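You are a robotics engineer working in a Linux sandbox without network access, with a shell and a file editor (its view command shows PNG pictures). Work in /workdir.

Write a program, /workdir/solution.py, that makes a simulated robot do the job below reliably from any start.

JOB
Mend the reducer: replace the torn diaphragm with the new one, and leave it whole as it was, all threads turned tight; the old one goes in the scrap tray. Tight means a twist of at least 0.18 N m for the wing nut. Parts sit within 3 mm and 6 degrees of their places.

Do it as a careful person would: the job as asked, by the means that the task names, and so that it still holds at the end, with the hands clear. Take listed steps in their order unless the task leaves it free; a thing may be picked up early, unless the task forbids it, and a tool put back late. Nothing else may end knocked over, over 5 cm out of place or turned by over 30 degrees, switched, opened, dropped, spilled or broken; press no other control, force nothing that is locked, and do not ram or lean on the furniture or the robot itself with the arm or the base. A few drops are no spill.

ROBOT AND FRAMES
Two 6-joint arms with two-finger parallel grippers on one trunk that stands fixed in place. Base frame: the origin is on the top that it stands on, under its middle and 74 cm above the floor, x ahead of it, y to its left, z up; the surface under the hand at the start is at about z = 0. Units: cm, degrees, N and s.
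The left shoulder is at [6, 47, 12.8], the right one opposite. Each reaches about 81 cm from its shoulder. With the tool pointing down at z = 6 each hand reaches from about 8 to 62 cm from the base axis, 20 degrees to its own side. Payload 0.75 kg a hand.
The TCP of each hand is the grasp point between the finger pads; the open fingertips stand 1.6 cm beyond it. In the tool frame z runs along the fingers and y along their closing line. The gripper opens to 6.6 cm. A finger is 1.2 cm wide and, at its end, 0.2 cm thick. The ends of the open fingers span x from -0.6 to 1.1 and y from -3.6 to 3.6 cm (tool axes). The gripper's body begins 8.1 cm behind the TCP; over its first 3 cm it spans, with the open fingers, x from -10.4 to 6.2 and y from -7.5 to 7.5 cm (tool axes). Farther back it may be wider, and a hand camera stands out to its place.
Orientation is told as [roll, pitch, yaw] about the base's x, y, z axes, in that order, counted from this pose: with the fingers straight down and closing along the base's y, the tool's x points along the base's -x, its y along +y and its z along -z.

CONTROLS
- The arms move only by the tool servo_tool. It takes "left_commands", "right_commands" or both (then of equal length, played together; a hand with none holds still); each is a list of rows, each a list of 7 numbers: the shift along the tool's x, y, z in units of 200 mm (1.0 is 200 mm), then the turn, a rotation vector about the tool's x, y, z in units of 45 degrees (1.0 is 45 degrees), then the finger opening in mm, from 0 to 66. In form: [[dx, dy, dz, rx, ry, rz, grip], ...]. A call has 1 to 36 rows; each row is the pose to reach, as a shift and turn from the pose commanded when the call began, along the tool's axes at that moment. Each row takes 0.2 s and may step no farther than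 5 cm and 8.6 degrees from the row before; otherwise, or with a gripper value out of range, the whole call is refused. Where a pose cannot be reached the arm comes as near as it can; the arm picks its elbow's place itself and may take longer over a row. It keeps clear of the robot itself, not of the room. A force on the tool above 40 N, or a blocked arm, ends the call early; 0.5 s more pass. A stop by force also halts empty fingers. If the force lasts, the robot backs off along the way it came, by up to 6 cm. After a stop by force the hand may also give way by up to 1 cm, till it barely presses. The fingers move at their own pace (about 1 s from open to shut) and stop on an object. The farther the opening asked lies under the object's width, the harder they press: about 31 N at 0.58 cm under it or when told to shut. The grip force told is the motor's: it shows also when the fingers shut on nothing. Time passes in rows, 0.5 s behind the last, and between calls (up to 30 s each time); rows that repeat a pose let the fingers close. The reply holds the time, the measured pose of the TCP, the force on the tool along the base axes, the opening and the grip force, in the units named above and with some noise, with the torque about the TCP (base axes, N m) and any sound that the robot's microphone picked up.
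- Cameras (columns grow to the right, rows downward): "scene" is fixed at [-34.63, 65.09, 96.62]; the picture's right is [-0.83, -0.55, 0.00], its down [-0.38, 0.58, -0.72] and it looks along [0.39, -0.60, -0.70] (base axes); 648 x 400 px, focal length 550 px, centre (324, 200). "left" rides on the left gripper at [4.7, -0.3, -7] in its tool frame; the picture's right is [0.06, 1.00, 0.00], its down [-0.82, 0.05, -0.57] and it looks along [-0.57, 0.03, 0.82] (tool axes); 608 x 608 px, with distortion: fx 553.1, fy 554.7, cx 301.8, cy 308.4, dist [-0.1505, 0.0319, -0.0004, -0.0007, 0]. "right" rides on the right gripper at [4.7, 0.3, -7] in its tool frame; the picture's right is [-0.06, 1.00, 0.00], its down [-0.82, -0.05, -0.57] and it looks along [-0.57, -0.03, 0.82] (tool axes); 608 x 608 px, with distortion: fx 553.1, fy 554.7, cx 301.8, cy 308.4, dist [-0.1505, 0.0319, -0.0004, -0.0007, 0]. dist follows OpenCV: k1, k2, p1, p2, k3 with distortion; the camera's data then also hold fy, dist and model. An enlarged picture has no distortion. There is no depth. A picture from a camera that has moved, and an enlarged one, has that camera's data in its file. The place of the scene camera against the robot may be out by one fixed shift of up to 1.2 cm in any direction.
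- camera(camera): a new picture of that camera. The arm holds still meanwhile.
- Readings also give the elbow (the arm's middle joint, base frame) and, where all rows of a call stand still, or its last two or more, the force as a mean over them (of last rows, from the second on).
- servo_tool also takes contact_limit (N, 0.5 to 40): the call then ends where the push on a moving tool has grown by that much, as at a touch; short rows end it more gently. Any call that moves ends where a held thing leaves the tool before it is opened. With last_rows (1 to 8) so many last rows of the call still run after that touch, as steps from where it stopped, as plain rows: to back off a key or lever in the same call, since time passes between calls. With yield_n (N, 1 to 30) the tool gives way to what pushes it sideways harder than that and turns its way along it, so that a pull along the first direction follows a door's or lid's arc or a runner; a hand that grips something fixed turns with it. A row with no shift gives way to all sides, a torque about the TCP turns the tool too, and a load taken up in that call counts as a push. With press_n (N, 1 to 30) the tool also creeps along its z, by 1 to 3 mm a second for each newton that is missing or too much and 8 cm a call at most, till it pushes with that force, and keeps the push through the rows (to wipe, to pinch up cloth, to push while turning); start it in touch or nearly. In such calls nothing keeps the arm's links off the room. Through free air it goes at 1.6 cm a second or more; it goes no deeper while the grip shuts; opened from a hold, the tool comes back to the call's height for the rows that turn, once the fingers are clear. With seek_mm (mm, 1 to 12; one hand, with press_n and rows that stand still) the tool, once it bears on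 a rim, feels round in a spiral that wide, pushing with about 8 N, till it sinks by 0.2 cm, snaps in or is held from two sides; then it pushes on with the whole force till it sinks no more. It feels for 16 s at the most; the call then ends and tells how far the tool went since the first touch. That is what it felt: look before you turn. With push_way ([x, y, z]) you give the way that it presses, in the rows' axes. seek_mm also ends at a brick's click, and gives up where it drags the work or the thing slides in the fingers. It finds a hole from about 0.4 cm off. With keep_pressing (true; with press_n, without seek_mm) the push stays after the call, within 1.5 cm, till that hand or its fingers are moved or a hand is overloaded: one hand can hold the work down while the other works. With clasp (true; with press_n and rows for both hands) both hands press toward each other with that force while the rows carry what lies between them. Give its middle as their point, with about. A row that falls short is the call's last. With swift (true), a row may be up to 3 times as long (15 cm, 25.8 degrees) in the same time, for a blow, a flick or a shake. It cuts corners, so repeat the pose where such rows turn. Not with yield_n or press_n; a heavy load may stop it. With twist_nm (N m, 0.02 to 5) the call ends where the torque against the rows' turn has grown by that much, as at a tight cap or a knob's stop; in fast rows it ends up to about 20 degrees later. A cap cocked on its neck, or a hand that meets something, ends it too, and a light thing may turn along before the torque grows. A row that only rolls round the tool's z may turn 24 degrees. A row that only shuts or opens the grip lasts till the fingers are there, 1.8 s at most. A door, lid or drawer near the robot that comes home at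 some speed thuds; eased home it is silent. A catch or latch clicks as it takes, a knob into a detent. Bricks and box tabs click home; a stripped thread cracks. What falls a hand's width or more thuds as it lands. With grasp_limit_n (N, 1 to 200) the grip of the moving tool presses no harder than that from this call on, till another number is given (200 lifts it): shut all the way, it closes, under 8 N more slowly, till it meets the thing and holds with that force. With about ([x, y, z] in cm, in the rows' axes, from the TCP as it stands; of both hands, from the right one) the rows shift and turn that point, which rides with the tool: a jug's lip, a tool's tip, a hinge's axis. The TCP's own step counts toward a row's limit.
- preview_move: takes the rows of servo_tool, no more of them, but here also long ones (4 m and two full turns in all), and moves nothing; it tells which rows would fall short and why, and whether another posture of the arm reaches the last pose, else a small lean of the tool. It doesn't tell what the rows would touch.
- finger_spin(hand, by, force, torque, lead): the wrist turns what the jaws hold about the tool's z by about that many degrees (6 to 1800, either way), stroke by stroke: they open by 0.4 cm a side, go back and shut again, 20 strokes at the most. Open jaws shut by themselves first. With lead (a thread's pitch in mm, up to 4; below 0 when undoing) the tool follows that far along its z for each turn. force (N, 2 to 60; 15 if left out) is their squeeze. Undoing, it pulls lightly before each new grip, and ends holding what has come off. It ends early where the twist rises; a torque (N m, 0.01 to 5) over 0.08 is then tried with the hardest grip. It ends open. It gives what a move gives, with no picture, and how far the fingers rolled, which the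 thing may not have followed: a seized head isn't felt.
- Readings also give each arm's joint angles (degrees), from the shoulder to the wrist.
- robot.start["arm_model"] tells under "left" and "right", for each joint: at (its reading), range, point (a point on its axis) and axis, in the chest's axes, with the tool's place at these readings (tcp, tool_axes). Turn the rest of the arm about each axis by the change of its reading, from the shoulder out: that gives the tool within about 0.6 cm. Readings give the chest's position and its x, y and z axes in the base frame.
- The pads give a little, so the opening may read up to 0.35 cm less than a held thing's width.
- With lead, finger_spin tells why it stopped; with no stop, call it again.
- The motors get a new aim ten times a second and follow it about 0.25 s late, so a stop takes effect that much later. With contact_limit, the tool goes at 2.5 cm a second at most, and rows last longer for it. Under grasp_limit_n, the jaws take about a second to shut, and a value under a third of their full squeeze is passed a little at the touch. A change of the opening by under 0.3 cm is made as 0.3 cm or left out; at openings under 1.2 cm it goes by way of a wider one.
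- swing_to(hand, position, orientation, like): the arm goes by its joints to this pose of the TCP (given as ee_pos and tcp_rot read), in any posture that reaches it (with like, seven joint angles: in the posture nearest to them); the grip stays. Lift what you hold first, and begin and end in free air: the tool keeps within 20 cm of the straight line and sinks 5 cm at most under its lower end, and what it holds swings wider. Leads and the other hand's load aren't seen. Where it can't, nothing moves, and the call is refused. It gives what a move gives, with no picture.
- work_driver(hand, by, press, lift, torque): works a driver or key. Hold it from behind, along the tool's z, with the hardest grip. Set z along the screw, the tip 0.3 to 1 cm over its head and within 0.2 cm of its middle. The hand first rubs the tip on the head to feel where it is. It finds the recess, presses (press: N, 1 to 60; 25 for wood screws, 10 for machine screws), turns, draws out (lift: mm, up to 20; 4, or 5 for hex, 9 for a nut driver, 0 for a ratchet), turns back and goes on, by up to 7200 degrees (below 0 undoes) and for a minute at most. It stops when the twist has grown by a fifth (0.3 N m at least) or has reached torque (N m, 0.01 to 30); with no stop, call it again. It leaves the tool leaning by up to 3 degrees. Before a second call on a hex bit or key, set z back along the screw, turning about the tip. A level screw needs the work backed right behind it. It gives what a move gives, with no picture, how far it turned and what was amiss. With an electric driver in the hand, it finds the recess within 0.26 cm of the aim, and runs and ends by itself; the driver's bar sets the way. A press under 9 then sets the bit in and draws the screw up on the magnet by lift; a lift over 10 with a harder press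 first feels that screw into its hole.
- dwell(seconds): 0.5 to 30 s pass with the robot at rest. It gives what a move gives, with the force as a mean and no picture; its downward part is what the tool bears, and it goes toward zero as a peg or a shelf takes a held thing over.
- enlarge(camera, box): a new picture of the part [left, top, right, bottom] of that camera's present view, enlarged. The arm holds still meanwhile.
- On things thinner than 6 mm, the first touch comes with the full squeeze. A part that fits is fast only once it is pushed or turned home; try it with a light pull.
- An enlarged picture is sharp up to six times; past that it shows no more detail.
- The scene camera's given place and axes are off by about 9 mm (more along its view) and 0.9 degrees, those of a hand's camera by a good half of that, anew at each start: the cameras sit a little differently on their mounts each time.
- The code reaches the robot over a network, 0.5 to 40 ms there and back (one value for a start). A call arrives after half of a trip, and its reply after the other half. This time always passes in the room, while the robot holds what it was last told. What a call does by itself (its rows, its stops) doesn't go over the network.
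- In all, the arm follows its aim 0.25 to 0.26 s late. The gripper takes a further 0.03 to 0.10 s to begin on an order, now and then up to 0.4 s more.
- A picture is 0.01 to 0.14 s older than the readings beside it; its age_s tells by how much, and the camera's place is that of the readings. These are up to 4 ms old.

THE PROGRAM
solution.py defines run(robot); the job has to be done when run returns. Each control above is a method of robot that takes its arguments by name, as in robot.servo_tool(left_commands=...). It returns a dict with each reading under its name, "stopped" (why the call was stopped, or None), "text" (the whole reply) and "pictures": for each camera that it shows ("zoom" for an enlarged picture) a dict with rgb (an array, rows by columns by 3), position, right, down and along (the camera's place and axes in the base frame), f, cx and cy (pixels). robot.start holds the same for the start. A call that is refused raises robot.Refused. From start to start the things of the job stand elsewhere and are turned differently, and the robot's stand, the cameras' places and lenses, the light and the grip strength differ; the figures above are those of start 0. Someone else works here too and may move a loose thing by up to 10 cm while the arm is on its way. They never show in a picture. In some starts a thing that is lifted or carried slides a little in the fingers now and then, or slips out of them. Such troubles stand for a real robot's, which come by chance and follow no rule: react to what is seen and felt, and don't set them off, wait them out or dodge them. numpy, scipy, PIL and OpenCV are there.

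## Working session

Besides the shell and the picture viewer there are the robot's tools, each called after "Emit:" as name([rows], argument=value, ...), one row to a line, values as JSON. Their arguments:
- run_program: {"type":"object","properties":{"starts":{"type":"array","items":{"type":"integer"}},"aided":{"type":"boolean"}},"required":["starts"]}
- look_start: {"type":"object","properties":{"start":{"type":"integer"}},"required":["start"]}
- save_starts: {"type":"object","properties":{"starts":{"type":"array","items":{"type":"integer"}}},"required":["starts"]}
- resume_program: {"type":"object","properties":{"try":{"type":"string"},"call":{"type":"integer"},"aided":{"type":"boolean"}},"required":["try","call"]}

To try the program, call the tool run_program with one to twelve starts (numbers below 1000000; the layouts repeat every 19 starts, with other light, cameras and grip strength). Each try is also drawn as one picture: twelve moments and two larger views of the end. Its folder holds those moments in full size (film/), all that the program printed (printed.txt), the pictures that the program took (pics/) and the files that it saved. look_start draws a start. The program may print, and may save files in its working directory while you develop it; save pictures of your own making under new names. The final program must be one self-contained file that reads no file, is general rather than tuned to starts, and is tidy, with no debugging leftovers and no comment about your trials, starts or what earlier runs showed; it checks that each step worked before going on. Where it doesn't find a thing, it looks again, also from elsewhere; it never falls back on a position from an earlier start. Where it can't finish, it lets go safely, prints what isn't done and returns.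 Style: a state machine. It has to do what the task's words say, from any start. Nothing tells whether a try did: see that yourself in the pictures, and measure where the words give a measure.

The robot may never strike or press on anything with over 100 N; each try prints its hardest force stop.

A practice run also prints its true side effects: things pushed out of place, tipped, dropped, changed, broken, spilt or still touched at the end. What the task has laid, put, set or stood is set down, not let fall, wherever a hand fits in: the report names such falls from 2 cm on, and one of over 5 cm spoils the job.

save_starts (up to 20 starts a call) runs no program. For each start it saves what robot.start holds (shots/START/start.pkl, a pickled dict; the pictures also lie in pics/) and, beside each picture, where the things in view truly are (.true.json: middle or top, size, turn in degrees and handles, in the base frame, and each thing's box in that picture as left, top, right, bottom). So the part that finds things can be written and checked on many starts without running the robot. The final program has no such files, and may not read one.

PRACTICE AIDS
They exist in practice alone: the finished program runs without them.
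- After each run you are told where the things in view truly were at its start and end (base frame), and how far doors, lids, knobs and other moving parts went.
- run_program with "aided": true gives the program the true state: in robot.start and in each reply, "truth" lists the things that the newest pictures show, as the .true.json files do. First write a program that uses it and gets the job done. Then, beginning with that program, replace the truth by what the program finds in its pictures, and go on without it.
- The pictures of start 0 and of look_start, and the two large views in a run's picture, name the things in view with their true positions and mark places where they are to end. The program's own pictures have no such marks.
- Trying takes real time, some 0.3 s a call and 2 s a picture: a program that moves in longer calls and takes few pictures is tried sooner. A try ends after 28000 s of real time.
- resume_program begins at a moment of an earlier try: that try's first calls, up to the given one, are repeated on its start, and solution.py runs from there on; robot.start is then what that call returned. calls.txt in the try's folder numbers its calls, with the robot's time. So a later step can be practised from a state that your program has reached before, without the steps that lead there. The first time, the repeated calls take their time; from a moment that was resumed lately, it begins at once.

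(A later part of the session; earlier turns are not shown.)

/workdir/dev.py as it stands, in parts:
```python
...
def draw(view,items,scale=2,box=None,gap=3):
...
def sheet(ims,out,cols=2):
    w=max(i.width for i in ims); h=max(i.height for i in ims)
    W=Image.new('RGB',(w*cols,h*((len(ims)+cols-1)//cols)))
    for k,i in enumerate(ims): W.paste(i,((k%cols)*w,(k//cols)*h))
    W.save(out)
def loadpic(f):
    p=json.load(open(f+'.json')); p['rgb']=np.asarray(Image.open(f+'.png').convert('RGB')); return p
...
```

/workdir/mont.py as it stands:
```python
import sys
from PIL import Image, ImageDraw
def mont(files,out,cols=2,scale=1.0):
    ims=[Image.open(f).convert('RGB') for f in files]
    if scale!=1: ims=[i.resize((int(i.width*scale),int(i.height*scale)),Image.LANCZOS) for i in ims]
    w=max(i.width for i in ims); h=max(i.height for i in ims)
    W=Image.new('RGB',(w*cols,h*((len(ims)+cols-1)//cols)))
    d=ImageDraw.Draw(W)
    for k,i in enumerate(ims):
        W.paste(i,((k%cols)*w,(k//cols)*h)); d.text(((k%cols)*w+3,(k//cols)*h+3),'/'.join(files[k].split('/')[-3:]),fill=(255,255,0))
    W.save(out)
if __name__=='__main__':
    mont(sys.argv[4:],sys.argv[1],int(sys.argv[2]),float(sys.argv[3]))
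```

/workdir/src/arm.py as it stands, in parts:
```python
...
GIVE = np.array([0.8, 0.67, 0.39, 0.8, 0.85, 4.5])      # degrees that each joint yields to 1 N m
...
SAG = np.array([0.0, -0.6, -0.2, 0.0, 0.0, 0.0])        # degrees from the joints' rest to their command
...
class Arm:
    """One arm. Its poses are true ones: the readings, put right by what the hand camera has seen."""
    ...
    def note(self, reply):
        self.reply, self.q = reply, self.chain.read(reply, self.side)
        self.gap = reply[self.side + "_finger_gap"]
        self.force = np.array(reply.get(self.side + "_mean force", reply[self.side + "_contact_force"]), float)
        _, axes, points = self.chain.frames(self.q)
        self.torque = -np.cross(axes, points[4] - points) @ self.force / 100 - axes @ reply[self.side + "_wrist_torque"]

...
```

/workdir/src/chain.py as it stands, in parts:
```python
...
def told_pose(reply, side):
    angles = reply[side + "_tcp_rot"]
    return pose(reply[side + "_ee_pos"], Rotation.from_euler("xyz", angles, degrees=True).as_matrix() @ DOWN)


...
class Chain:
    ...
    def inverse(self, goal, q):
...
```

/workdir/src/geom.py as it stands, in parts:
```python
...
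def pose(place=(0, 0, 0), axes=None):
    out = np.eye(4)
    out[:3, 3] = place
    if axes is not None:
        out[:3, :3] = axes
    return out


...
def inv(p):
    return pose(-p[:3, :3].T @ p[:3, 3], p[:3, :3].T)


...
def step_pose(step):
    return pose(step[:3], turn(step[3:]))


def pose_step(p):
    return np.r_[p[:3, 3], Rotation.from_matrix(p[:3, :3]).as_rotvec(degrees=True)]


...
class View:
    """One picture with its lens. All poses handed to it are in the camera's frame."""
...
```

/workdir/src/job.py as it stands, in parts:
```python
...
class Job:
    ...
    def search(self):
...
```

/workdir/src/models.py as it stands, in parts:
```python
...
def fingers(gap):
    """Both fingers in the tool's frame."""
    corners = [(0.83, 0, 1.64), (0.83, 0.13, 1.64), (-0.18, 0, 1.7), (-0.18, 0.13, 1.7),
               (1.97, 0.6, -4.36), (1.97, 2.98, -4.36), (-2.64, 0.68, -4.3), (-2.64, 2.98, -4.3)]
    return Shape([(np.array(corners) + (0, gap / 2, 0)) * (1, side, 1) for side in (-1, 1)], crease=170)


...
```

```bash
cd /workdir; head -28 runs/032_start5/log.txt | grep -v truth | cut -c1-150; echo; grep -E "errors|scan" runs/032_start4/log.txt | cut -c1-150;  grep -B4 -A10 -E "TROUBLE the (torn|new)" runs/032_start4/log.txt | cut -c1-130
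```

```text
[0 c0] ===== CLEAR_VIEW
[0 c2] ===== SURVEY
[0 c6] scan 0.64/212/c0.5 0.51 [24.18 -5.47 -0.02  0.02  0.02  1.66]
[1 c7] scan 0.56/304/c0.9 0.54 [50.32 -2.3   0.   -0.08  0.11 15.06]
[2 c11] sight left 0.62/492/c0.4 [ 1.17  0.54  1.12 -0.17 -1.43 -0.74]
[3 c13] sight left 0.65/681/c0.3 [-0.21 -0.32  0.15  0.55 -0.49  0.16]
[4 c15] sight left 0.59/884/c0.4 [-0.56 -0.25 -0.18  0.06 -0.03  0.01]
[5 c17] sight left 0.68/604/c0.3 [ 0.07  0.04 -0.04  0.04 -0.08 -0.11]
[6 c19] sight left 0.60/878/c0.6 [ 0.04 -0.04 -0.04  0.05 -0.1   0.05]
[7 c21] sight left 0.67/688/c0.4 [ 0.03  0.   -0.01  0.05 -0.04  0.05]
[8 c23] sight left 0.64/662/c0.4 [ 0.04  0.01 -0.03 -0.05 -0.11  0.08]
[9 c23] errors [-1.92  0.08 -0.03  1.72  0.4  -0.9  -1.46  0.25 -0.   -0.01  0.07  1.41 -0.13 -0.09 -0.05] None
[9 c23] TROUBLE the left camera doesn't make out the reducer
[9 c23] ===== RECOVER
[9 c23] ===== SURVEY
[9 c26] scan 0.64/137/c0.7 0.56 [24.23 -5.51 -0.   -0.01  0.01  1.73]
[10 c27] scan 0.66/225/c1.0 0.62 [50.29 -2.22  0.    0.01  0.13 15.34]
[11 c31] sight left 0.63/501/c0.4 [ 1.19  0.58  1.13 -0.25 -1.42 -0.73]
[12 c33] sight left 0.66/678/c0.3 [-0.21 -0.29  0.11  0.63 -0.54  0.11]
[13 c35] sight left 0.58/882/c0.4 [-0.57 -0.27 -0.15  0.05 -0.   -0.07]
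[14 c37] sight left 0.69/609/c0.3 [0.02 0.06 0.   0.04 0.02 0.  ]
[15 c39] sight left 0.61/865/c0.6 [ 0.02 -0.01 -0.05  0.13 -0.13 -0.03]

[0 c7] scan 0.70/194/c0.5 0.56 [30.87  9.69 -0.01 -0.01  0.    0.03]
[1 c8] scan 0.85/233/c1.0 0.80 [53.12  3.9  -0.06  0.09 -0.23 -8.37]
[9 c25] errors [ 0.2  -0.24  1.75 -4.66 -2.63 -0.83  0.39 -0.39 -0.06 -0.32 -0.44  0.59  0.02  0.27  0.23] None
[9 c28] scan 0.71/75/c0.6 0.55 [30.85  9.81 -0.   -0.   -0.01 -0.18]
[10 c29] scan 0.60/228/c0.4 0.41 [30.07  9.99 -0.04 -0.01 -0.03  0.46]
[11 c30] scan 0.85/195/c1.0 0.79 [53.09  3.89 -0.05  0.05 -0.21 -8.4 ]
[19 c47] errors [-0.18 -0.36  1.85 -4.67 -2.61 -0.77 -0.64 -0.31 -0.06 -0.32 -0.45  0.61  0.01  0.25  0.22] None
[19 c50] scan 0.65/78/c0.7 0.54 [30.81  9.76 -0.    0.01 -0.01  0.02]
[20 c51] scan 0.63/222/c0.4 0.43 [29.28 10.27 -0.04  0.01 -0.04  0.92]
[21 c52] scan 0.88/201/c1.0 0.82 [53.08  3.9  -0.05  0.07 -0.22 -8.42]
[29 c69] errors [-0.34 -0.28  1.48 -4.65 -2.33 -0.36 -1.54 -0.02  0.2  -0.37 -0.69  0.95 -0.01  0.19  0.32] 0.78/272/c1.0
[36 c87] errors [ 1.1  -0.22 -0.11  1.04  1.5   2.99  1.6   0.52  0.1  -0.66 -0.05  0.37  0.06  0.09  0.28] 0.86/258/c1.0
[36 c90] scan 0.90/83/c1.0 0.76 [13.44 25.96 -0.01  0.01  0.01  0.31]
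[38 c94] scan 0.67/122/c1.0 0.60 [ 31.04 -20.61  -0.     0.    -0.01   1.11]
[58 c484] spot torn diaphragm 0.56/459/c0.9 [29.25 10.3   4.63  0.25 -0.06  0.48]
[59 c494]    truth torn diaphragm [ 29.5   9.1   9.2 -90.    0. ]
[59 c494] hold torn diaphragm 0.61/530/c0.9 [  0.01   0.02  -2.5   -6.78  10.35 -67.05] 1.15
[60 c495] STOPPED stopped in row 8 (right hand): the held thing left the tool; the commanded pose is now the measured one
[60 c495] TROUBLE the torn diaphragm slipped out of the fingers
[60 c495] ===== RECOVER
[60 c498] ===== SEARCH
[60 c500]    truth torn diaphragm [ 29.3  -3.9   1.1 -90.    0. ]
[60 c500] spot torn diaphragm 0.76/384/c1.0 [29.5  -2.62  0.03  0.09 -0.06 -9.85]
[61 c500] ===== SCRAP_TORN
[61 c502] spot scrap tray 0.70/685/c1.0 [ 30.02 -20.71   0.2    0.01  -0.01   0.84]
[62 c504] spot torn diaphragm 0.71/435/c1.0 [ 29.48  -2.68   0.05   0.07  -0.07 -10.  ]
[63 c507] spot torn diaphragm 0.70/447/c1.0 [ 29.43  -2.66   0.06   0.05  -0.06 -10.34]
[64 c519]    truth torn diaphragm [ 29.3  -4.    2.3 -91.    0. ]
[64 c519] hold torn diaphragm 0.65/499/c1.0 [ -0.02   0.02  -2.68  -0.09  -0.21 -74.59] 1.18
--
[68 c537] ===== SEAT_NEW
[68 c542] spot new diaphragm 0.84/449/c1.0 [11.24 26.46  0.03 -0.26  0.04 -0.84]
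[69 c544]    truth new diaphragm [   6.3   28.5    1.1 -100.     0. ]
[69 c544] spot new diaphragm 0.05/485/c0.2 [11.5  27.01  0.03 -0.01 -0.01 -0.73]
[70 c544] TROUBLE the new diaphragm is no longer where it was
[70 c544] ===== RECOVER
[70 c547] ===== SEARCH
[70 c547] ===== SEAT_NEW
[70 c549]    truth new diaphragm [   6.    28.6    1.1 -100.     0. ]
[70 c549] spot new diaphragm 0.81/401/c1.0 [ 5.41 29.4   0.05 -0.12  0.14 -1.78]
[71 c551] spot new diaphragm 0.86/513/c1.0 [ 5.38 29.29  0.08 -0.24 -0.08 -1.14]
[72 c562]    truth new diaphragm [   6.1   28.6    2.6 -101.     0. ]
[72 c562] hold new diaphragm 0.79/580/c1.0 [ -0.     0.01  -2.61  -0.06  -0.22 100.9 ] 1.15
[73 c566]    truth new diaphragm [ 29.6   9.    7.8 -54.    0. ]
[73 c566] hold new diaphragm 0.74/579/c1.0 [ -0.     0.01  -2.62  -0.03  -0.33 100.81] 1.15
```

```bash
cd /workdir; ls runs/032_start5/pics | head -8; cat > t15.py <<'E'
from dev import *
from arm import *
np.set_printoptions(suppress=True,precision=2,linewidth=200)
import glob
class R: pass
def fit(v,a,gap=6.6):
    guesses = [inv(a.built_mount @ pose((0, 0, d))) for d in np.arange(-1.2, 1.3, 0.3)]
    return v.search(fingers(gap), guesses, 80, [0.5, 0.5, 0.5, 1, 1, 1], tries=6)
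r=R(); r.start=pickle.load(open('shots/5/start.pkl','rb')); a=Arm(r,'left')
ims=[]
for f in sorted(glob.glob('runs/032_start5/pics/*left.png'))[:8]:
    v=View(loadpic(f[:-4])); F=fit(v,a); print(f,round(F.score,2),F.count,pose_step(inv(a.built_mount)@inv(F.at)))
    ims.append(draw(v,[(fingers(6.6),F.at)],1))
sheet(ims[1:3],'tmp/m.png',2)
E
python3 t15.py
```

```text
000_left.json
000_left.png
000_right.json
000_right.png
000_scene.json
000_scene.png
008_scene.json
008_scene.png
runs/032_start5/pics/000_left.png 0.49 263 [-0.25  0.02  1.25  0.21  0.42  0.56]
runs/032_start5/pics/010_left.png 0.51 266 [ 0.3   0.16  1.19  0.49 -0.95  0.36]
runs/032_start5/pics/014_left.png 0.57 263 [-0.43  0.14  1.24  0.55  1.49 -0.32]
runs/032_start5/pics/016_left.png 0.58 253 [-0.04  0.41  1.39  1.17  0.1   0.18]
runs/032_start5/pics/019_left.png 0.56 263 [-0.38  0.15  1.27  0.76  1.27 -0.27]
runs/032_start5/pics/021_left.png 0.58 254 [-0.05  0.45  1.35  1.18  0.14  0.15]
runs/032_start5/pics/024_left.png 0.57 257 [-0.06  0.52  1.29  1.16  0.2   0.17]
runs/032_start5/pics/026_left.png 0.52 251 [ 0.12  0.02  1.55  0.36 -0.58  0.02]
```

View /workdir/tmp/m.png

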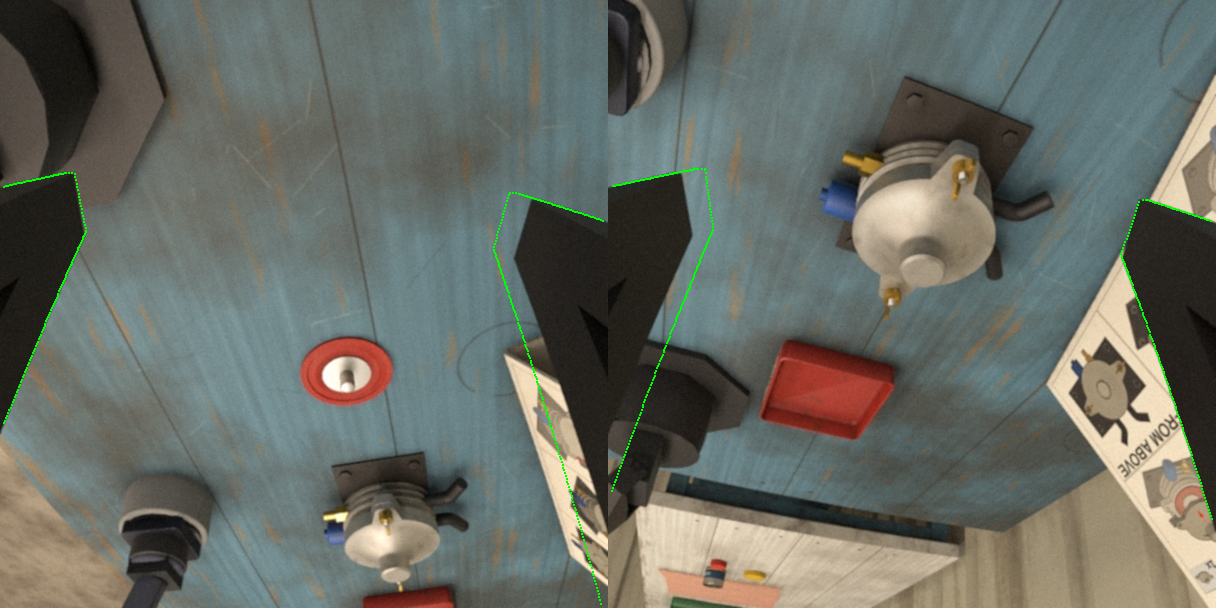

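```bash
cd /workdir; cat > t15.py <<'E'
from dev import *
from arm import *
np.set_printoptions(suppress=True,precision=2,linewidth=200)
class R: pass
def fit(v,a,gap=6.6):
    guesses = [inv(a.built_mount @ pose((0, 0, d))) for d in np.arange(-2.7, 2.8, 0.3)]
    return v.search(fingers(gap), guesses, 100, [0.5, 0.5, 0.5, 1, 1, 1], tries=6)
for s in list(range(19))+list(range(100,120)):
    r=R(); r.start=pickle.load(open(f'shots/{s}/start.pkl','rb')); o=[]
    for side in ('left','right'):
        a=Arm(r,side); v=View(r.start['pictures'][side]); told=inv(told_pose(r.start,side))@v.told
        F=fit(v,a); o.append('%s f%.0f | %.2f %s'%(pose_step(inv(a.built_mount)@told)[:3] if side=='left' else '',v.focal[0],F.score,pose_step(inv(a.built_mount)@inv(F.at))))
    print(s,*o)
E
python3 t15.py
```

```text
0 [-0.12 -0.02 -0.06] f553 | 0.83 [ 0.07 -0.17 -0.22  1.73  0.13  0.07]  f553 | 0.79 [ 0.42 -0.41  1.38  0.42  0.48  0.63]
1 [ 0.21 -0.04 -0.08] f553 | 0.87 [-0.63 -0.15  0.55  1.59  0.12 -0.  ]  f553 | 0.85 [ 0.29  0.09  0.27  1.4  -0.52 -0.25]
2 [-0.01  0.12  0.03] f553 | 0.88 [-0.27  0.28  0.53  1.39  0.25 -0.  ]  f553 | 0.88 [ 0.42  0.24  1.11  1.23 -0.2   0.24]
3 [ 0.15  0.   -0.06] f553 | 0.86 [-0.5   0.07  0.26  1.06  0.34  0.16]  f553 | 0.86 [-0.76 -0.15  0.43  0.32 -0.85  0.25]
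4 [ 0.17 -0.05 -0.07] f553 | 0.89 [-0.45 -0.54  0.99  1.11  0.44  0.56]  f553 | 0.87 [-0.61  0.09  0.38  1.06 -0.33  0.31]
5 [0.15 0.08 0.03] f553 | 0.89 [-0.07  0.09  1.69  1.22  0.29  0.04]  f553 | 0.89 [ 0.4  -0.32  0.7   1.53 -0.26 -0.07]
6 [-0.02  0.17  0.03] f553 | 0.78 [ 0.39 -0.07 -0.43  1.33  0.5   0.07]  f553 | 0.84 [ 0.06  0.13 -0.31  1.47 -0.94  0.5 ]
7 [-0.15 -0.02 -0.05] f553 | 0.82 [-0.05  0.12 -0.43  1.41  0.03 -0.07]  f553 | 0.85 [ 0.25  0.09 -0.25  1.06  0.22 -0.08]
8 [ 0.12 -0.06 -0.12] f553 | 0.58 [ 0.4  -0.14 -0.32  0.89  0.04 -0.39]  f553 | 0.87 [ 0.19  0.54 -0.44  1.53 -0.51  0.43]
9 [-0.08 -0.06 -0.12] f553 | 0.88 [-0.29  0.32  0.13  0.91  0.55 -0.07]  f553 | 0.88 [ 0.32  0.4   0.83  1.49 -0.68 -0.71]
10 [-0.11  0.11 -0.03] f553 | 0.86 [-0.46  0.2  -0.07  1.26  0.14  0.03]  f553 | 0.83 [-0.46 -0.23 -0.77  0.69 -0.3  -0.3 ]
11 [-0.08 -0.1  -0.13] f553 | 0.87 [ 0.32 -0.37 -0.35  1.12  0.52  0.01]  f553 | 0.84 [ 0.34  0.28  0.67  1.65 -0.47 -0.09]
12 [-0.15 -0.04 -0.09] f553 | 0.87 [ 0.16  0.16 -0.38  1.64  0.37  0.16]  f553 | 0.81 [ 0.64 -0.02  0.22  1.49  0.08 -1.12]
13 [-0.16  0.09 -0.04] f553 | 0.84 [-0.26  0.61 -0.14  1.47 -0.06  0.31]  f553 | 0.88 [ 0.02  0.25  0.8   1.8  -0.08 -0.11]
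14 [-0.12  0.11  0.  ] f553 | 0.58 [ 0.16  0.03  0.17  1.65 -0.35  0.61]  f553 | 0.82 [-0.13 -0.39 -0.72  0.75 -0.45  0.35]
15 [ 0.19 -0.   -0.05] f553 | 0.85 [ 0.23 -0.25  0.5   1.12  0.82  0.  ]  f553 | 0.86 [-0.   -0.25  0.09  1.17 -0.2  -0.05]
16 [0.01 0.14 0.03] f553 | 0.60 [-0.45  0.32  0.25  0.94  0.28  0.34]  f553 | 0.85 [ 0.16  0.24 -0.72  1.05 -0.25 -0.04]
17 [-0.12  0.01  0.25] f553 | 0.75 [-0.17 -0.01 -1.13  1.1   0.42  0.26]  f553 | 0.87 [ 0.19  0.2   0.21  1.03 -0.69  0.04]
18 [ 0.03 -0.13 -0.16] f553 | 0.88 [ 0.06  0.13 -0.39  1.12  0.24 -0.37]  f553 | 0.86 [ 0.11  0.51  0.63  1.36 -0.11  0.2 ]
100 [-0.05  0.11  0.03] f553 | 0.87 [-0.03 -0.04  0.2   0.97  0.44  0.21]  f553 | 0.87 [ 0.43 -0.33  0.07 -0.35 -2.48 -0.35]
101 [-0.05 -0.1  -0.08] f553 | 0.57 [0.13 0.13 0.83 1.64 0.26 0.4 ]  f553 | 0.85 [-0.26  0.02 -0.29  1.54 -0.07 -0.01]
102 [0.1  0.11 0.05] f553 | 0.86 [ 0.1   0.18 -0.31  0.34  0.44 -0.32]  f553 | 0.81 [-0.08  0.19 -0.71  1.12  0.47 -0.12]
103 [-0.08 -0.14 -0.13] f553 | 0.87 [ 0.2  -0.13  0.38  1.23  0.05  0.01]  f553 | 0.89 [0.01 0.3  0.62 1.4  0.1  0.26]
104 [-0.12 -0.09 -0.14] f553 | 0.86 [ 0.2   0.22  0.08  0.91  0.28 -0.17]  f553 | 0.81 [ 0.18  0.31  0.49  1.5  -0.4   0.18]
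105 [-0.16 -0.02 -0.06] f553 | 0.81 [-0.5  -0.21 -0.67  1.51  0.04 -0.85]  f553 | 0.82 [-0.27  0.02  0.34  1.28 -0.66  0.12]
106 [ 0.18 -0.02 -0.05] f553 | 0.84 [-0.17  0.38 -0.27  1.45  0.18  0.08]  f553 | 0.83 [-0.54 -0.01 -0.66  1.37 -0.16  0.57]
107 [ 0.11 -0.06 -0.08] f553 | 0.85 [-0.44 -0.17 -0.12  1.34  0.43 -0.15]  f553 | 0.82 [-0.34  0.6  -0.43  1.1  -0.35  0.08]
108 [-0.07  0.1  -0.  ] f553 | 0.88 [-0.33  0.78  0.85  1.52  0.34  0.35]  f553 | 0.84 [-0.26  0.07  0.15  1.63 -0.72  0.27]
109 [-0.07  0.15 -0.01] f553 | 0.81 [ 0.46  0.33  0.46  0.95  0.89 -0.62]  f553 | 0.85 [ 0.37  0.34 -0.04  1.78 -0.05 -0.05]
110 [-0.05 -0.11 -0.16] f553 | 0.87 [-0.47  0.38 -0.31  1.47 -0.16 -0.36]  f553 | 0.83 [-0.28  0.44  0.14  1.7  -0.47  0.53]
111 [-0.16  0.05 -0.04] f553 | 0.84 [-0.27  0.25 -0.33  0.97 -0.39 -0.04]  f553 | 0.89 [ 0.4   0.09  0.25  0.91 -0.3  -0.1 ]
112 [-0.12 -0.01 -0.09] f553 | 0.82 [-0.05  0.21  0.33  1.31  0.15  0.41]  f553 | 0.86 [-0.28  0.03 -0.62  1.14 -0.56  0.3 ]
113 [ 0.14 -0.07 -0.08] f553 | 0.86 [ 0.4   0.3  -0.46  1.19  0.5   0.15]  f553 | 0.86 [-0.4   0.24  0.    1.01 -0.2   0.09]
114 [ 0.14 -0.06 -0.07] f553 | 0.86 [ 0.3  -0.04  0.04  1.43 -0.01 -0.02]  f553 | 0.88 [-0.43  0.1   1.07  1.23 -0.83 -0.27]
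115 [-0.1  0.1  0. ] f553 | 0.83 [-0.07  0.43  0.11  1.25  0.56 -0.49]  f553 | 0.86 [-0.43 -0.17  0.13  1.3  -0.76  0.27]
116 [ 0.21 -0.07 -0.1 ] f553 | 0.92 [-0.06  0.28  1.31  2.03  0.19  0.64]  f553 | 0.89 [ 0.24 -0.24  0.71  1.1  -0.62 -0.13]
117 [-0.07  0.05 -0.03] f553 | 0.88 [ 0.24 -0.02  0.26  1.05 -0.05 -0.26]  f553 | 0.82 [ 0.61  0.09  0.38  1.14 -0.46 -0.07]
118 [0.07 0.13 0.03] f553 | 0.83 [ 0.04  0.41 -1.12  1.04  0.52  0.09]  f553 | 0.63 [ 0.   -1.2  -1.04 -3.86  0.83  1.87]
119 [-0.12 -0.08 -0.11] f553 | 0.85 [-0.21 -0.14 -0.56 -1.3  -2.02  0.02]  f553 | 0.83 [ 0.84  0.28 -0.11  1.37 -0.43 -0.12]
```

```bash
cd /workdir; for s in 4 6 12; do echo start $s; grep -E "stroke|TROUBLE" runs/032_start$s/log.txt | sed -E 's/.*c([0-9]+)\] stroke \S+ \[ *(\S+) +(\S+) +([0-9.]+) *\].*/\1:\4/' | cut -c1-30 | tr '\n' ' '; echo; done; cat > t16.py <<'E'
from dev import *
from arm import *
np.set_printoptions(suppress=True,precision=2,linewidth=220)
C,start=pickle.load(open(f'runs/{sys.argv[1]}/calls.pkl','rb'))
class R: pass
r=R(); r.start=start; arms={s:Arm(r,s) for s in('left','right')}
cmd={s:told_pose(start,s) for s in arms}; prev={}
for n,k,rep,st in C:
    side='left' if 'left_commands' in k else 'right'; a=arms[side]; row=np.array(k[side+'_commands'][-1])
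    cmd[side]=cmd[side]@step_pose(np.r_[row[:3]*20,row[3:6]*45]); a.note(rep); m=told_pose(rep,side)
    if rep['stopped']: cmd[side]=m
    qc=a.chain.inverse(cmd[side],a.q)
    if int(sys.argv[2])<=n<=int(sys.argv[3]):
        print(n,[f for f in st if f not in('send','play')][0][:8].ljust(8),m[:3,3],'cmd-m',cmd[side][:3,3]-m[:3,3],'dq',(a.q-prev[side])[:5],'off',(qc-a.q)[:5],'tq',(GIVE*a.torque+SAG)[:5],'S' if rep['stopped'] else '')
    prev[side]=a.q
E
```

```text
start 4
[9 c25] TROUBLE the left camer [19 c47] TROUBLE the left came 115:8.33 123:8.41 131:8.41 139:8.38 147:8.32 155:8.38 163:8.42 171:8.34 176:8.4 181:8.43 186:8.44 194:8.45 204:8.26 240:8.26 248:8.33 256:8.37 264:8.49 272:8.38 280:8.43 288:8.59 296:8.36 308:9.04 320:9.17 [46 c331] TROUBLE the fingers  356:8.46 364:8.47 372:8.39 382:8.48 393:8.45 404:8.28 415:8.55 425:8.34 [60 c495] TROUBLE the torn dia [70 c544] TROUBLE the new diap 673:8.23 681:8.29 686:8.3 691:8.3 696:8.31 701:8.34 706:8.39 707:8.4 715:8.39 716:8.38 724:8.31 725:8.3 733:8.37 741:8.35 749:8.29 757:8.48 803:8.3 808:8.32 813:8.32 818:8.35 823:8.36 828:8.48 829:8.5 837:8.44 845:8.52 853:8.34 854:8.33 862:8.38 870:8.32 878:8.39 886:8.35 
start 6
70:8.27 78:8.29 86:8.33 94:8.19 99:8.28 104:8.31 109:8.32 114:8.4 119:8.37 124:8.44 129:8.43 139:8.56 149:8.48 185:8.13 190:8.15 195:8.24 200:8.26 205:8.29 210:8.32 215:8.38 220:8.43 225:8.47 230:8.48 237:8.42 247:8.41 257:8.39 457:8.24 464:8.24 469:8.24 476:8.23 481:8.21 486:8.2 491:8.21 496:8.22 501:8.28 506:8.29 514:8.28 522:8.34 530:8.37 579:8.5 587:8.17 592:8.15 597:8.14 602:8.13 607:8.15 612:8.11 617:8.07 624:8.47 625:8.44 633:8.24 638:8.37 639:8.35 647:8.46 655:8.34 663:8.35 
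start 12
70:8.26 78:8.37 87:8.35 95:8.36 103:8.26 108:8.29 115:8.34 120:8.36 125:8.4 130:8.44 135:8.48 145:8.34 155:8.38 192:8.23 200:8.3 208:8.33 216:8.43 224:8.42 232:8.31 237:8.35 244:8.4 249:8.46 256:8.54 263:8.38 273:8.41 283:8.55 477:8.31 482:8.28 487:8.28 492:8.29 497:8.26 502:8.27 507:8.3 512:8.32 517:8.36 525:8.35 533:8.36 541:8.26 549:8.37 602:8.2 607:8.17 612:8.2 617:8.21 622:8.21 627:8.22 632:8.22 637:8.26 642:8.27 649:8.41 657:8.5 665:8.4 673:8.52 
```

```bash
cd /workdir; python3 t16.py 032_start4 278 322 | sed 's/  */ /g'
```

```text
278 roll [29.48 2.66 8.85] cmd-m [-0.23 -0.18 -1.8 ] dq [-0.02 -0.05 0.08 0.06 -0.03] off [ 0.23 0.45 2.78 0.36 -3.99] tq [-0.23 -1.2 0.02 0.06 -0.14] 
279 set_grip [29.46 2.78 8.85] cmd-m [-0.21 -0.3 -1.8 ] dq [-0.01 -0. 0.01 -0.11 0.32] off [ 0.23 0.45 2.77 0.47 -4.31] tq [ 0.08 -0.82 -0.3 -0.06 0.14] 
280 roll [29.24 2.94 8.84] cmd-m [ 0.01 -0.46 -1.79] dq [ 0.13 -0.23 0.41 0.09 0.18] off [ 0.1 0.68 2.36 0.48 -4.49] tq [-0.03 -0.55 -0.75 -0.05 -0.07] 
281 set_grip [29.31 2.85 8.95] cmd-m [-0.06 -0.37 -1.9 ] dq [-0.06 0.01 -0.23 0.11 0.01] off [ 0.16 0.67 2.59 0.37 -4.51] tq [-0.09 -0.45 -0.72 0.07 -0.07] 
282 settle [29.33 2.75 8.86] cmd-m [-0.24 -0.31 -2.54] dq [ 0.13 0.1 -0.01 -0.24 -0.29] off [ 0.27 1.45 2.52 0.43 -4.28] tq [ 0.17 0.25 -0.61 -0.06 0.11] 
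283 settle [29.42 2.78 8.84] cmd-m [-0.17 -0.18 -2.65] dq [-0.16 0.05 -0.04 0.14 -0.01] off [ 0.14 1.58 2.51 0.41 -4.03] tq [-0.07 -0.24 0. -0.04 -0.21] 
284 relax [29.38 2.79 8.86] cmd-m [-0.16 -0.32 -1.62] dq [-0.01 -0.02 0.02 0.11 0.06] off [ 0.26 0.44 2.43 0.29 -3.96] tq [-0.13 -0.97 -0.22 0.04 -0.13] 
285 set_grip [29.4 2.79 8.87] cmd-m [-0.18 -0.32 -1.63] dq [ 0.03 -0.01 -0.01 -0.11 -0.03] off [ 0.24 0.46 2.43 0.4 -3.93] tq [ 0.09 -1.1 -0.26 -0.03 -0.03] 
286 roll [29.47 2.79 8.96] cmd-m [-0.25 -0.32 -1.72] dq [-0.01 -0.02 -0.14 -0.21 0.1 ] off [ 0.26 0.48 2.57 0.51 -4.03] tq [-0.08 -0.9 -0.41 -0.06 0.1 ] 
287 set_grip [29.44 2.77 8.98] cmd-m [-0.22 -0.3 -1.74] dq [ 0. -0.02 -0. 0.1 -0. ] off [ 0.26 0.5 2.57 0.41 -4.03] tq [-0.07 -1.1 -0.2 0.06 -0.2 ] 
288 roll [29.51 2.94 9. ] cmd-m [-0.29 -0.47 -1.76] dq [-0.13 -0.04 0.03 -0.02 0.3 ] off [ 0.38 0.54 2.55 0.53 -4.34] tq [ 0.35 -0.42 -0.3 0.06 0.02] 
289 set_grip [29.43 2.83 9.01] cmd-m [-0.21 -0.36 -1.77] dq [ 0.09 0. -0.02 0.11 -0.13] off [ 0.29 0.54 2.57 0.42 -4.21] tq [ 0.36 -0.82 -0.38 0.05 -0.18] 
290 settle [29.4 2.87 8.8 ] cmd-m [-0.23 -0.04 -2.87] dq [-0. 0.07 0.3 0.03 -0.26] off [ 0.15 1.76 2.62 0.35 -3.87] tq [-0.3 -0.11 0.04 -0.04 -0.04] 
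291 settle [29.44 2.88 8.67] cmd-m [-0.18 -0.36 -2.45] dq [-0.03 0.23 -0.15 -0.02 0.09] off [ 0.28 1.66 1.96 0.34 -3.77] tq [ 0.33 0.12 -0.76 -0.02 0.19] 
292 relax [29.42 2.89 8.71] cmd-m [-0.11 -0.26 -1.75] dq [-0.02 0.02 -0.1 0.09 0.16] off [ 0.18 0.52 2.54 0.26 -4.04] tq [-0.06 -0.97 -0.45 0.05 -0.2 ] 
293 set_grip [29.48 2.87 8.7 ] cmd-m [-0.17 -0.24 -1.74] dq [ 0.02 -0.05 0.09 -0.18 -0.24] off [ 0.16 0.57 2.45 0.45 -3.81] tq [-0.07 -1.07 -0. -0.04 -0.16] 
294 roll [29.47 2.92 8.73] cmd-m [-0.16 -0.29 -1.77] dq [-0.01 0.05 -0.14 -0.1 0.35] off [ 0.18 0.53 2.59 0.45 -4.16] tq [-0.14 -0.55 -0.45 0.04 0.03] 
295 set_grip [29.99 3.19 8.73] cmd-m [0. 0. 0.] dq [-0.39 0. -0.03 -0.72 0. ] off [-0. 0.06 -0.1 -0. 0.09] tq [ 0.48 -0.78 -0.47 -0.04 -0.23] S
296 roll [30.51 3.65 8.74] cmd-m [-0.52 -0.46 -0.01] dq [-0.55 -0.04 0.03 -0.55 0.35] off [ 0.54 0.09 -0.13 0.64 -0.26] tq [ 1.35 -0.12 -0.01 -0.03 -0.05] 
297 set_grip [30.23 3.47 8.72] cmd-m [-0.24 -0.28 0.01] dq [ 0.17 0.04 -0.01 0.55 -0.03] off [ 0.37 0.06 -0.12 0.09 -0.23] tq [ 0.89 -0.47 -0.41 0.07 0.02] 
298 settle [30.32 3.34 8.74] cmd-m [-0.54 -0.29 1.07] dq [-0.05 -0.25 0.39 0.1 -0.92] off [ 0.43 -1.27 0.12 0.71 0.11] tq [ 1. -2.61 0.09 0.1 -0.21] 
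299 settle [30.32 3.32 8.74] cmd-m [-0.68 -0.46 -0.95] dq [-0.26 0.19 -0.29 0.68 0.32] off [ 0.66 1.41 -0.52 0.69 0.18] tq [ 1.71 1.75 -0.03 0.02 0.24] 
300 settle [30.33 3.32 8.75] cmd-m [-0.23 -0.32 0.38] dq [-0.11 0. -0. 0.25 0.01] off [ 0.2 -0.24 -0.31 0.56 -0.02] tq [ 0.23 -1.45 -0.46 0.1 -0.06] 
301 settle [30.36 3.35 8.66] cmd-m [-1.31 -0.46 -1.19] dq [ 0.07 0. 0.14 -0.27 -0.2 ] off [1.29 1.31 0.14 0.71 0.19] tq [ 2.53 2.52 1.3 -0.07 -0.17] 
302 settle [30.48 2.97 9.29] cmd-m [ 0.05 -0.34 1.3 ] dq [-0.26 -0.04 -1.11 0.93 0.41] off [ 0.16 -1.04 -0.73 -0.02 0.15] tq [ 0.3 -1.56 -0.77 0.07 0.19] 
303 settle [30.41 2.97 9.14] cmd-m [-1.04 -0.15 -0.87] dq [ 0.48 0. 0.21 -1.06 -0.26] off [0.98 0.65 0.64 0.36 0.11] tq [ 2.06 0.25 0.71 -0.02 -0.14] 
304 relax [31.02 3.27 9.17] cmd-m [0.18 0.01 0.49] dq [-0.92 0.03 -0.07 0.4 0.01] off [-0.16 -0.42 -0.26 -0.05 0.16] tq [-0.24 -1.14 -0.19 -0.04 -0.12] 
305 set_grip [31.06 3.3 9.18] cmd-m [ 0.14 -0.02 0.48] dq [-0.14 -0.03 0.03 0.21 0. ] off [-0.02 -0.39 -0.29 -0.26 0.16] tq [-0.21 -1.09 -0.12 0.05 -0.09] 
306 roll [31.1 3.23 9.42] cmd-m [0.1 0.05 0.24] dq [ 0.06 -0.15 -0.2 -0.21 0.04] off [-0.07 -0.24 -0.08 -0.15 0.12] tq [-0.2 -0.84 0.02 -0. -0.05] 
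307 set_grip [31.1 3.27 9.43] cmd-m [0.1 0.01 0.23] dq [-0.01 -0.02 0. -0.04 0.08] off [-0.06 -0.22 -0.09 -0.11 0.03] tq [-0.19 -0.71 -0.25 -0.07 0.2 ] 
308 roll [31.18 3.31 9.45] cmd-m [ 0.02 -0.03 0.21] dq [-0.1 -0.02 -0.01 0.07 -0.01] off [ 0.04 -0.21 -0.08 -0.08 0.03] tq [ 0.04 -1.05 0.1 -0.06 -0.19] 
309 set_grip [31.17 3.3 9.47] cmd-m [ 0.03 -0.02 0.19] dq [ 0.03 -0.04 0.01 -0.05 -0.01] off [ 0. -0.17 -0.09 -0.03 0.04] tq [ 0.22 -0.71 -0.22 -0.03 0.19] 
310 settle [30.37 3.13 9.11] cmd-m [-0.72 -0.15 -0.97] dq [ 0.99 0.03 0.62 -0.28 -0.12] off [ 0.71 0.85 0.46 0.2 -0.14] tq [ 0.5 0.43 0.49 0.08 -0.19] 
311 settle [30.35 3.12 9.09] cmd-m [-1.53 -0.52 -1.09] dq [ 0.18 -0.03 0.07 -0.4 -0.09] off [1.5 1.09 0.33 0.79 0.11] tq [ 3.16 2.22 0.93 -0.04 -0.13] 
312 settle [30.44 3.15 9.15] cmd-m [0.1 0.07 0.76] dq [-0.58 -0.02 -0.01 1.21 0.03] off [-0.19 -0.78 -0.16 0.12 0.36] tq [-0.53 -1.93 -0.14 0.01 0.11] 
313 settle [30.34 3.16 9.06] cmd-m [-1.37 -0.27 -1.4 ] dq [ 0.49 0.01 0.1 -1.02 -0.01] off [1.27 1.44 0.33 0.62 0.44] tq [ 2.74 2.11 0.96 -0.05 -0.08] 
314 settle [30.34 3.24 9.08] cmd-m [ 0.07 -0.03 0.44] dq [-0.32 -0. 0.01 0.7 0.22] off [-0.17 -0.3 -0.33 0.3 0.33] tq [ 0.12 -0.83 -0.27 0.07 0.16] 
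315 settle [30.34 3.32 8.91] cmd-m [-0.89 -0.31 -0.7 ] dq [ 0.14 -0.01 0.33 -0.49 -0.26] off [ 0.86 0.86 -0.08 0.51 0.38] tq [ 1.42 0.84 0.85 -0.02 -0.21] 
316 relax [30.51 3.31 9.04] cmd-m [ 0.34 -0.2 1.28] dq [-0.43 -0.01 -0.21 0.7 0.04] off [-0.15 -0.91 -0.96 -0.16 0.39] tq [-0. -1.56 -0.73 -0.01 0.21] 
317 set_grip [30.6 3.33 9.11] cmd-m [ 0.25 -0.22 1.21] dq [-0.17 -0.07 -0.01 0.17 -0.02] off [ 0.02 -0.84 -0.94 -0.34 0.41] tq [-0.2 -1.8 -0.57 0.06 -0.02] 
318 roll [30.69 3.16 9.47] cmd-m [ 0.16 -0.05 0.85] dq [ 0.09 -0.04 -0.64 -0.26 0.28] off [-0.06 -0.8 -0.3 -0.17 0.13] tq [ 0.28 -1.43 -0.15 0.01 -0.16] 
319 set_grip [30.74 3.17 9.49] cmd-m [ 0.11 -0.06 0.83] dq [ 0.01 -0.03 0.01 -0.15 -0.06] off [-0.07 -0.77 -0.31 -0.02 0.2 ] tq [-0.11 -1.57 -0.2 -0.05 -0.03] 
320 roll [30.74 3.2 9.59] cmd-m [ 0.11 -0.09 0.73] dq [-0.01 -0.06 -0.09 0.03 0.21] off [-0.07 -0.71 -0.21 0.05 -0.02] tq [-0.35 -1.48 -0.29 0.05 -0.08] 
321 set_grip [30.75 3.13 9.62] cmd-m [ 0.1 -0.02 0.7 ] dq [-0.04 -0.05 0.03 0.18 -0.21] off [-0.04 -0.66 -0.24 -0.14 0.19] tq [-0.17 -1.6 -0.01 0.05 -0.21] 
322 settle [29.83 2.66 9.46] cmd-m [-0.5 0.25 -1.46] dq [ 1.46 0.13 0.05 -0.76 -0.02] off [0.28 1.36 0.56 0.18 0.29] tq [ 0.35 1.29 0.74 0.06 -0.08] 
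```

```bash
cd /workdir; grep -E "c2[4-9][0-9]\]|c3[0-5][0-9]\]" runs/032_start4/log.txt | cut -c1-170; python3 - <<'E'
import pickle
C,start=pickle.load(open('runs/032_start4/calls.pkl','rb'))
for n,k,rep,st in C:
    if 284<=n<=298: print(n,st[1],k['left_commands'][-1][-1],rep['left_finger_gap'],rep['left_finger_force'],rep['left_tcp_rot'],rep['left_contact_force'],rep['left_wrist_torque'],rep['time'])
E
```

```text
[46 c240] stroke 40 [29.54  3.72  8.26] -0.01 0.78 None
[46 c248] stroke 39 [29.54  3.77  8.33] -0.09 0.80 None
[46 c256] stroke 39 [29.49  3.73  8.37] -0.07 0.75 None
[46 c264] stroke 39 [29.46  3.77  8.49] -0.03 0.78 None
[46 c272] stroke 39 [29.43  3.79  8.38] -0.11 0.80 None
[46 c280] stroke 39 [29.34  3.75  8.43] -0.03 0.85 None
[46 c288] stroke 39 [29.61  3.76  8.59] -0.12 0.82 None
[46 c295] STOPPED stopped in row 3 (left hand): the held thing left the tool; the commanded pose is now the measured one
[46 c296] stroke 40 [30.61  4.49  8.36] -0.07 0.75 None
[46 c308] stroke 39 [31.27  4.17  9.04] 0.00 0.70 None
[46 c320] stroke 39 [30.83  4.06  9.17] -0.05 0.80 None
[46 c331] TROUBLE the fingers shut on a wing nut's tips
[46 c331] ===== RECOVER
[46 c335] ===== SEARCH
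[46 c335] ===== UNDO_NUTS
[46 c337] sight left 0.57/410/c0.5 [-0.   -0.08 -0.02 -0.03 -0.04 -0.02]
[47 c337] nut 0.77/193/c0.9 [ 0.07  0.06  6.08 -0.17  0.08 25.92]
[48 c341] sight left 0.68/376/c0.5 [ 0.02 -0.03  0.    0.1   0.14 -0.04]
[49 c341] nut 0.72/186/c0.8 [-0.01  0.02  5.9   0.15 -0.25 25.96]
[50 c356] stroke 39 [29.53  3.73  8.46] -0.06 0.88 None
284 relax 22.0 2.25 0.1 [0.8, 4.7, 28.6] [2.8, -3.6, 0.0] [0.15, 0.04, -0.03] 543.4
285 set_grip 41.0 4.15 0.1 [0.7, 4.6, 28.6] [0.7, -1.7, -0.7] [0.01, 0.05, 0.0] 544.8
286 roll 41.0 4.15 0.0 [-0.7, -4.5, -151.1] [-1.3, 1.7, -1.8] [-0.14, 0.0, 0.04] 547.3
287 set_grip 8.0 0.9 0.1 [-0.6, -4.6, -151.8] [1.2, -3.5, -0.2] [0.24, 0.06, -0.04] 548.9
288 roll 8.0 0.82 1.5 [1.8, 4.2, 40.0] [-0.4, 2.9, -0.4] [0.0, -0.06, -0.12] 552.8
289 set_grip 22.0 2.2 0.1 [1.7, 4.3, 40.7] [0.9, 0.0, 0.1] [0.2, 0.06, -0.05] 554.2
290 play 22.0 2.2 0.1 [1.0, 4.6, 29.8] [0.0, -1.6, 2.0] [0.02, 0.07, 0.03] 555.3
291 play 22.0 2.2 0.1 [1.0, 4.6, 28.6] [-6.2, 12.3, -2.6] [-0.2, -0.09, 0.04] 556.3
292 relax 22.0 2.2 0.0 [1.1, 4.7, 28.4] [3.0, -6.3, 0.8] [0.24, 0.06, 0.01] 557.6
293 set_grip 41.0 4.1 0.2 [0.9, 4.5, 28.4] [3.0, -6.1, 1.3] [0.14, 0.14, -0.01] 559.0
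294 roll 41.0 4.1 0.1 [-1.2, -4.5, -151.3] [-2.5, 3.7, -1.3] [0.0, -0.06, -0.01] 561.5
295 set_grip 8.0 0.7 0.2 [-1.2, -3.8, -151.6] [3.3, -5.6, 1.9] [0.2, 0.18, -0.04] 563.6
296 roll 8.0 0.75 1.5 [2.2, 2.8, 40.8] [3.3, 1.3, 1.7] [0.02, 0.07, -0.07] 567.5
297 set_grip 22.0 2.15 0.1 [2.3, 3.3, 41.0] [-1.0, 5.9, -2.4] [0.02, -0.08, -0.04] 568.9
298 play 22.0 2.17 0.4 [0.9, 3.7, 31.8] [10.5, -13.1, -0.2] [0.29, 0.01, 0.06] 570.0
```

```bash
cd /workdir; grep -E "c3[5-9][0-9]\]|c4[0-3][0-9]\]" runs/032_start4/log.txt | cut -c1-120; grep -E "hold" runs/032_start4/log.txt | cut -c1-120 | tail -14; python3 mont.py tmp/m.png 3 0.8 runs/032_start4/d045_nut.jpg runs/032_start4/d047_nut.jpg runs/032_start4/d049_nut.jpg
```

```text
[50 c356] stroke 39 [29.53  3.73  8.46] -0.06 0.88 None
[50 c364] stroke 39 [29.38  3.75  8.47] -0.04 0.72 None
[50 c372] stroke 38 [29.31  3.63  8.39] -0.06 1.23 None
[50 c374] pull 0.04 [-3.52  3.72 -8.07] 1.20
[50 c382] stroke 39 [29.34  3.64  8.48] -0.03 1.23 None
[50 c384] pull 0.10 [-3.91  4.72 -6.7 ] 0.53
[50 c393] stroke 39 [29.32  3.62  8.45] -0.06 1.23 None
[50 c395] pull 0.32 [-2.88  3.73 -6.01] 0.20
[50 c404] stroke 39 [29.34  3.64  8.28] -0.05 1.27 None
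[50 c406] pull 0.02 [-0.2  -0.2  -7.42] 1.25
[50 c415] stroke 39 [29.44  3.73  8.55] -0.01 1.25 None
[50 c417] pull 0.02 [-2.28  3.59 -7.43] 1.20
[50 c425] stroke 39 [29.32  3.66  8.34] 0.00 1.23 None
[50 c427] pull 1.26 [-2.19  1.8  -4.51] 1.20
[50 c429]    truth wing nut [29.4  2.3  9.1 58.   0. ]
[50 c429] hold wing nut 0.60/223/c0.9 [  0.06  -0.01  -2.06  -0.52  -0.03 -69.93] 1.20
[51 c433]    truth wing nut [ 29.3  26.    2.7 -21.    1. ]
[51 c433] hold wing nut 0.67/219/c0.8 [  0.07   0.01  -2.08   0.21   0.07 -69.76] 1.20
[72 c562] hold new diaphragm 0.79/580/c1.0 [ -0.     0.01  -2.61  -0.06  -0.22 100.9 ] 1.15
[73 c566] hold new diaphragm 0.74/579/c1.0 [ -0.     0.01  -2.62  -0.03  -0.33 100.81] 1.15
[75 c575] hold new diaphragm 0.73/588/c1.0 [ -0.01   0.02  -2.61   0.31  -0.15 101.21] 1.15
[79 c594] hold cover 0.72/502/c0.8 [ 0.08 -0.   -4.49 -0.05  0.19 -0.06] 3.15
[80 c597] hold cover 0.67/504/c0.8 [ 0.08 -0.   -4.49 -0.03  0.14 -0.01] 3.15
[81 c605] hold cover 0.69/504/c0.8 [ 0.13  0.01 -4.42  0.11 -0.22  0.26] 3.15
[85 c626] hold wing nut 0.60/243/c0.7 [ -0.1   -0.01  -1.82   0.27   0.23 -90.16] 1.30
[86 c629] hold wing nut 0.62/241/c0.9 [ -0.09  -0.    -1.87   0.72   0.36 -90.26] 1.30
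[87 c643] hold wing nut 0.65/240/c0.9 [ -0.08   0.01  -1.87   1.16   0.85 -90.39] 1.30
[88 c647] hold wing nut 0.63/240/c0.9 [ -0.07   0.    -1.88   1.13   0.75 -90.42] 1.30
[89 c658] hold wing nut 0.70/245/c0.9 [ -0.06   0.03  -1.87   2.72   2.89 -89.18] 1.30
[93 c776] hold wing nut 0.66/233/c0.7 [ -0.03  -0.    -2.03   0.62  -0.08 -90.25] 1.30
[94 c780] hold wing nut 0.65/234/c0.9 [ -0.06  -0.01  -2.     0.08  -0.14 -99.02] 1.27
[95 c788] hold wing nut 0.63/227/c0.9 [  -0.02   -0.01   -1.97   -0.1     0.14 -111.4 ] 1.20
```

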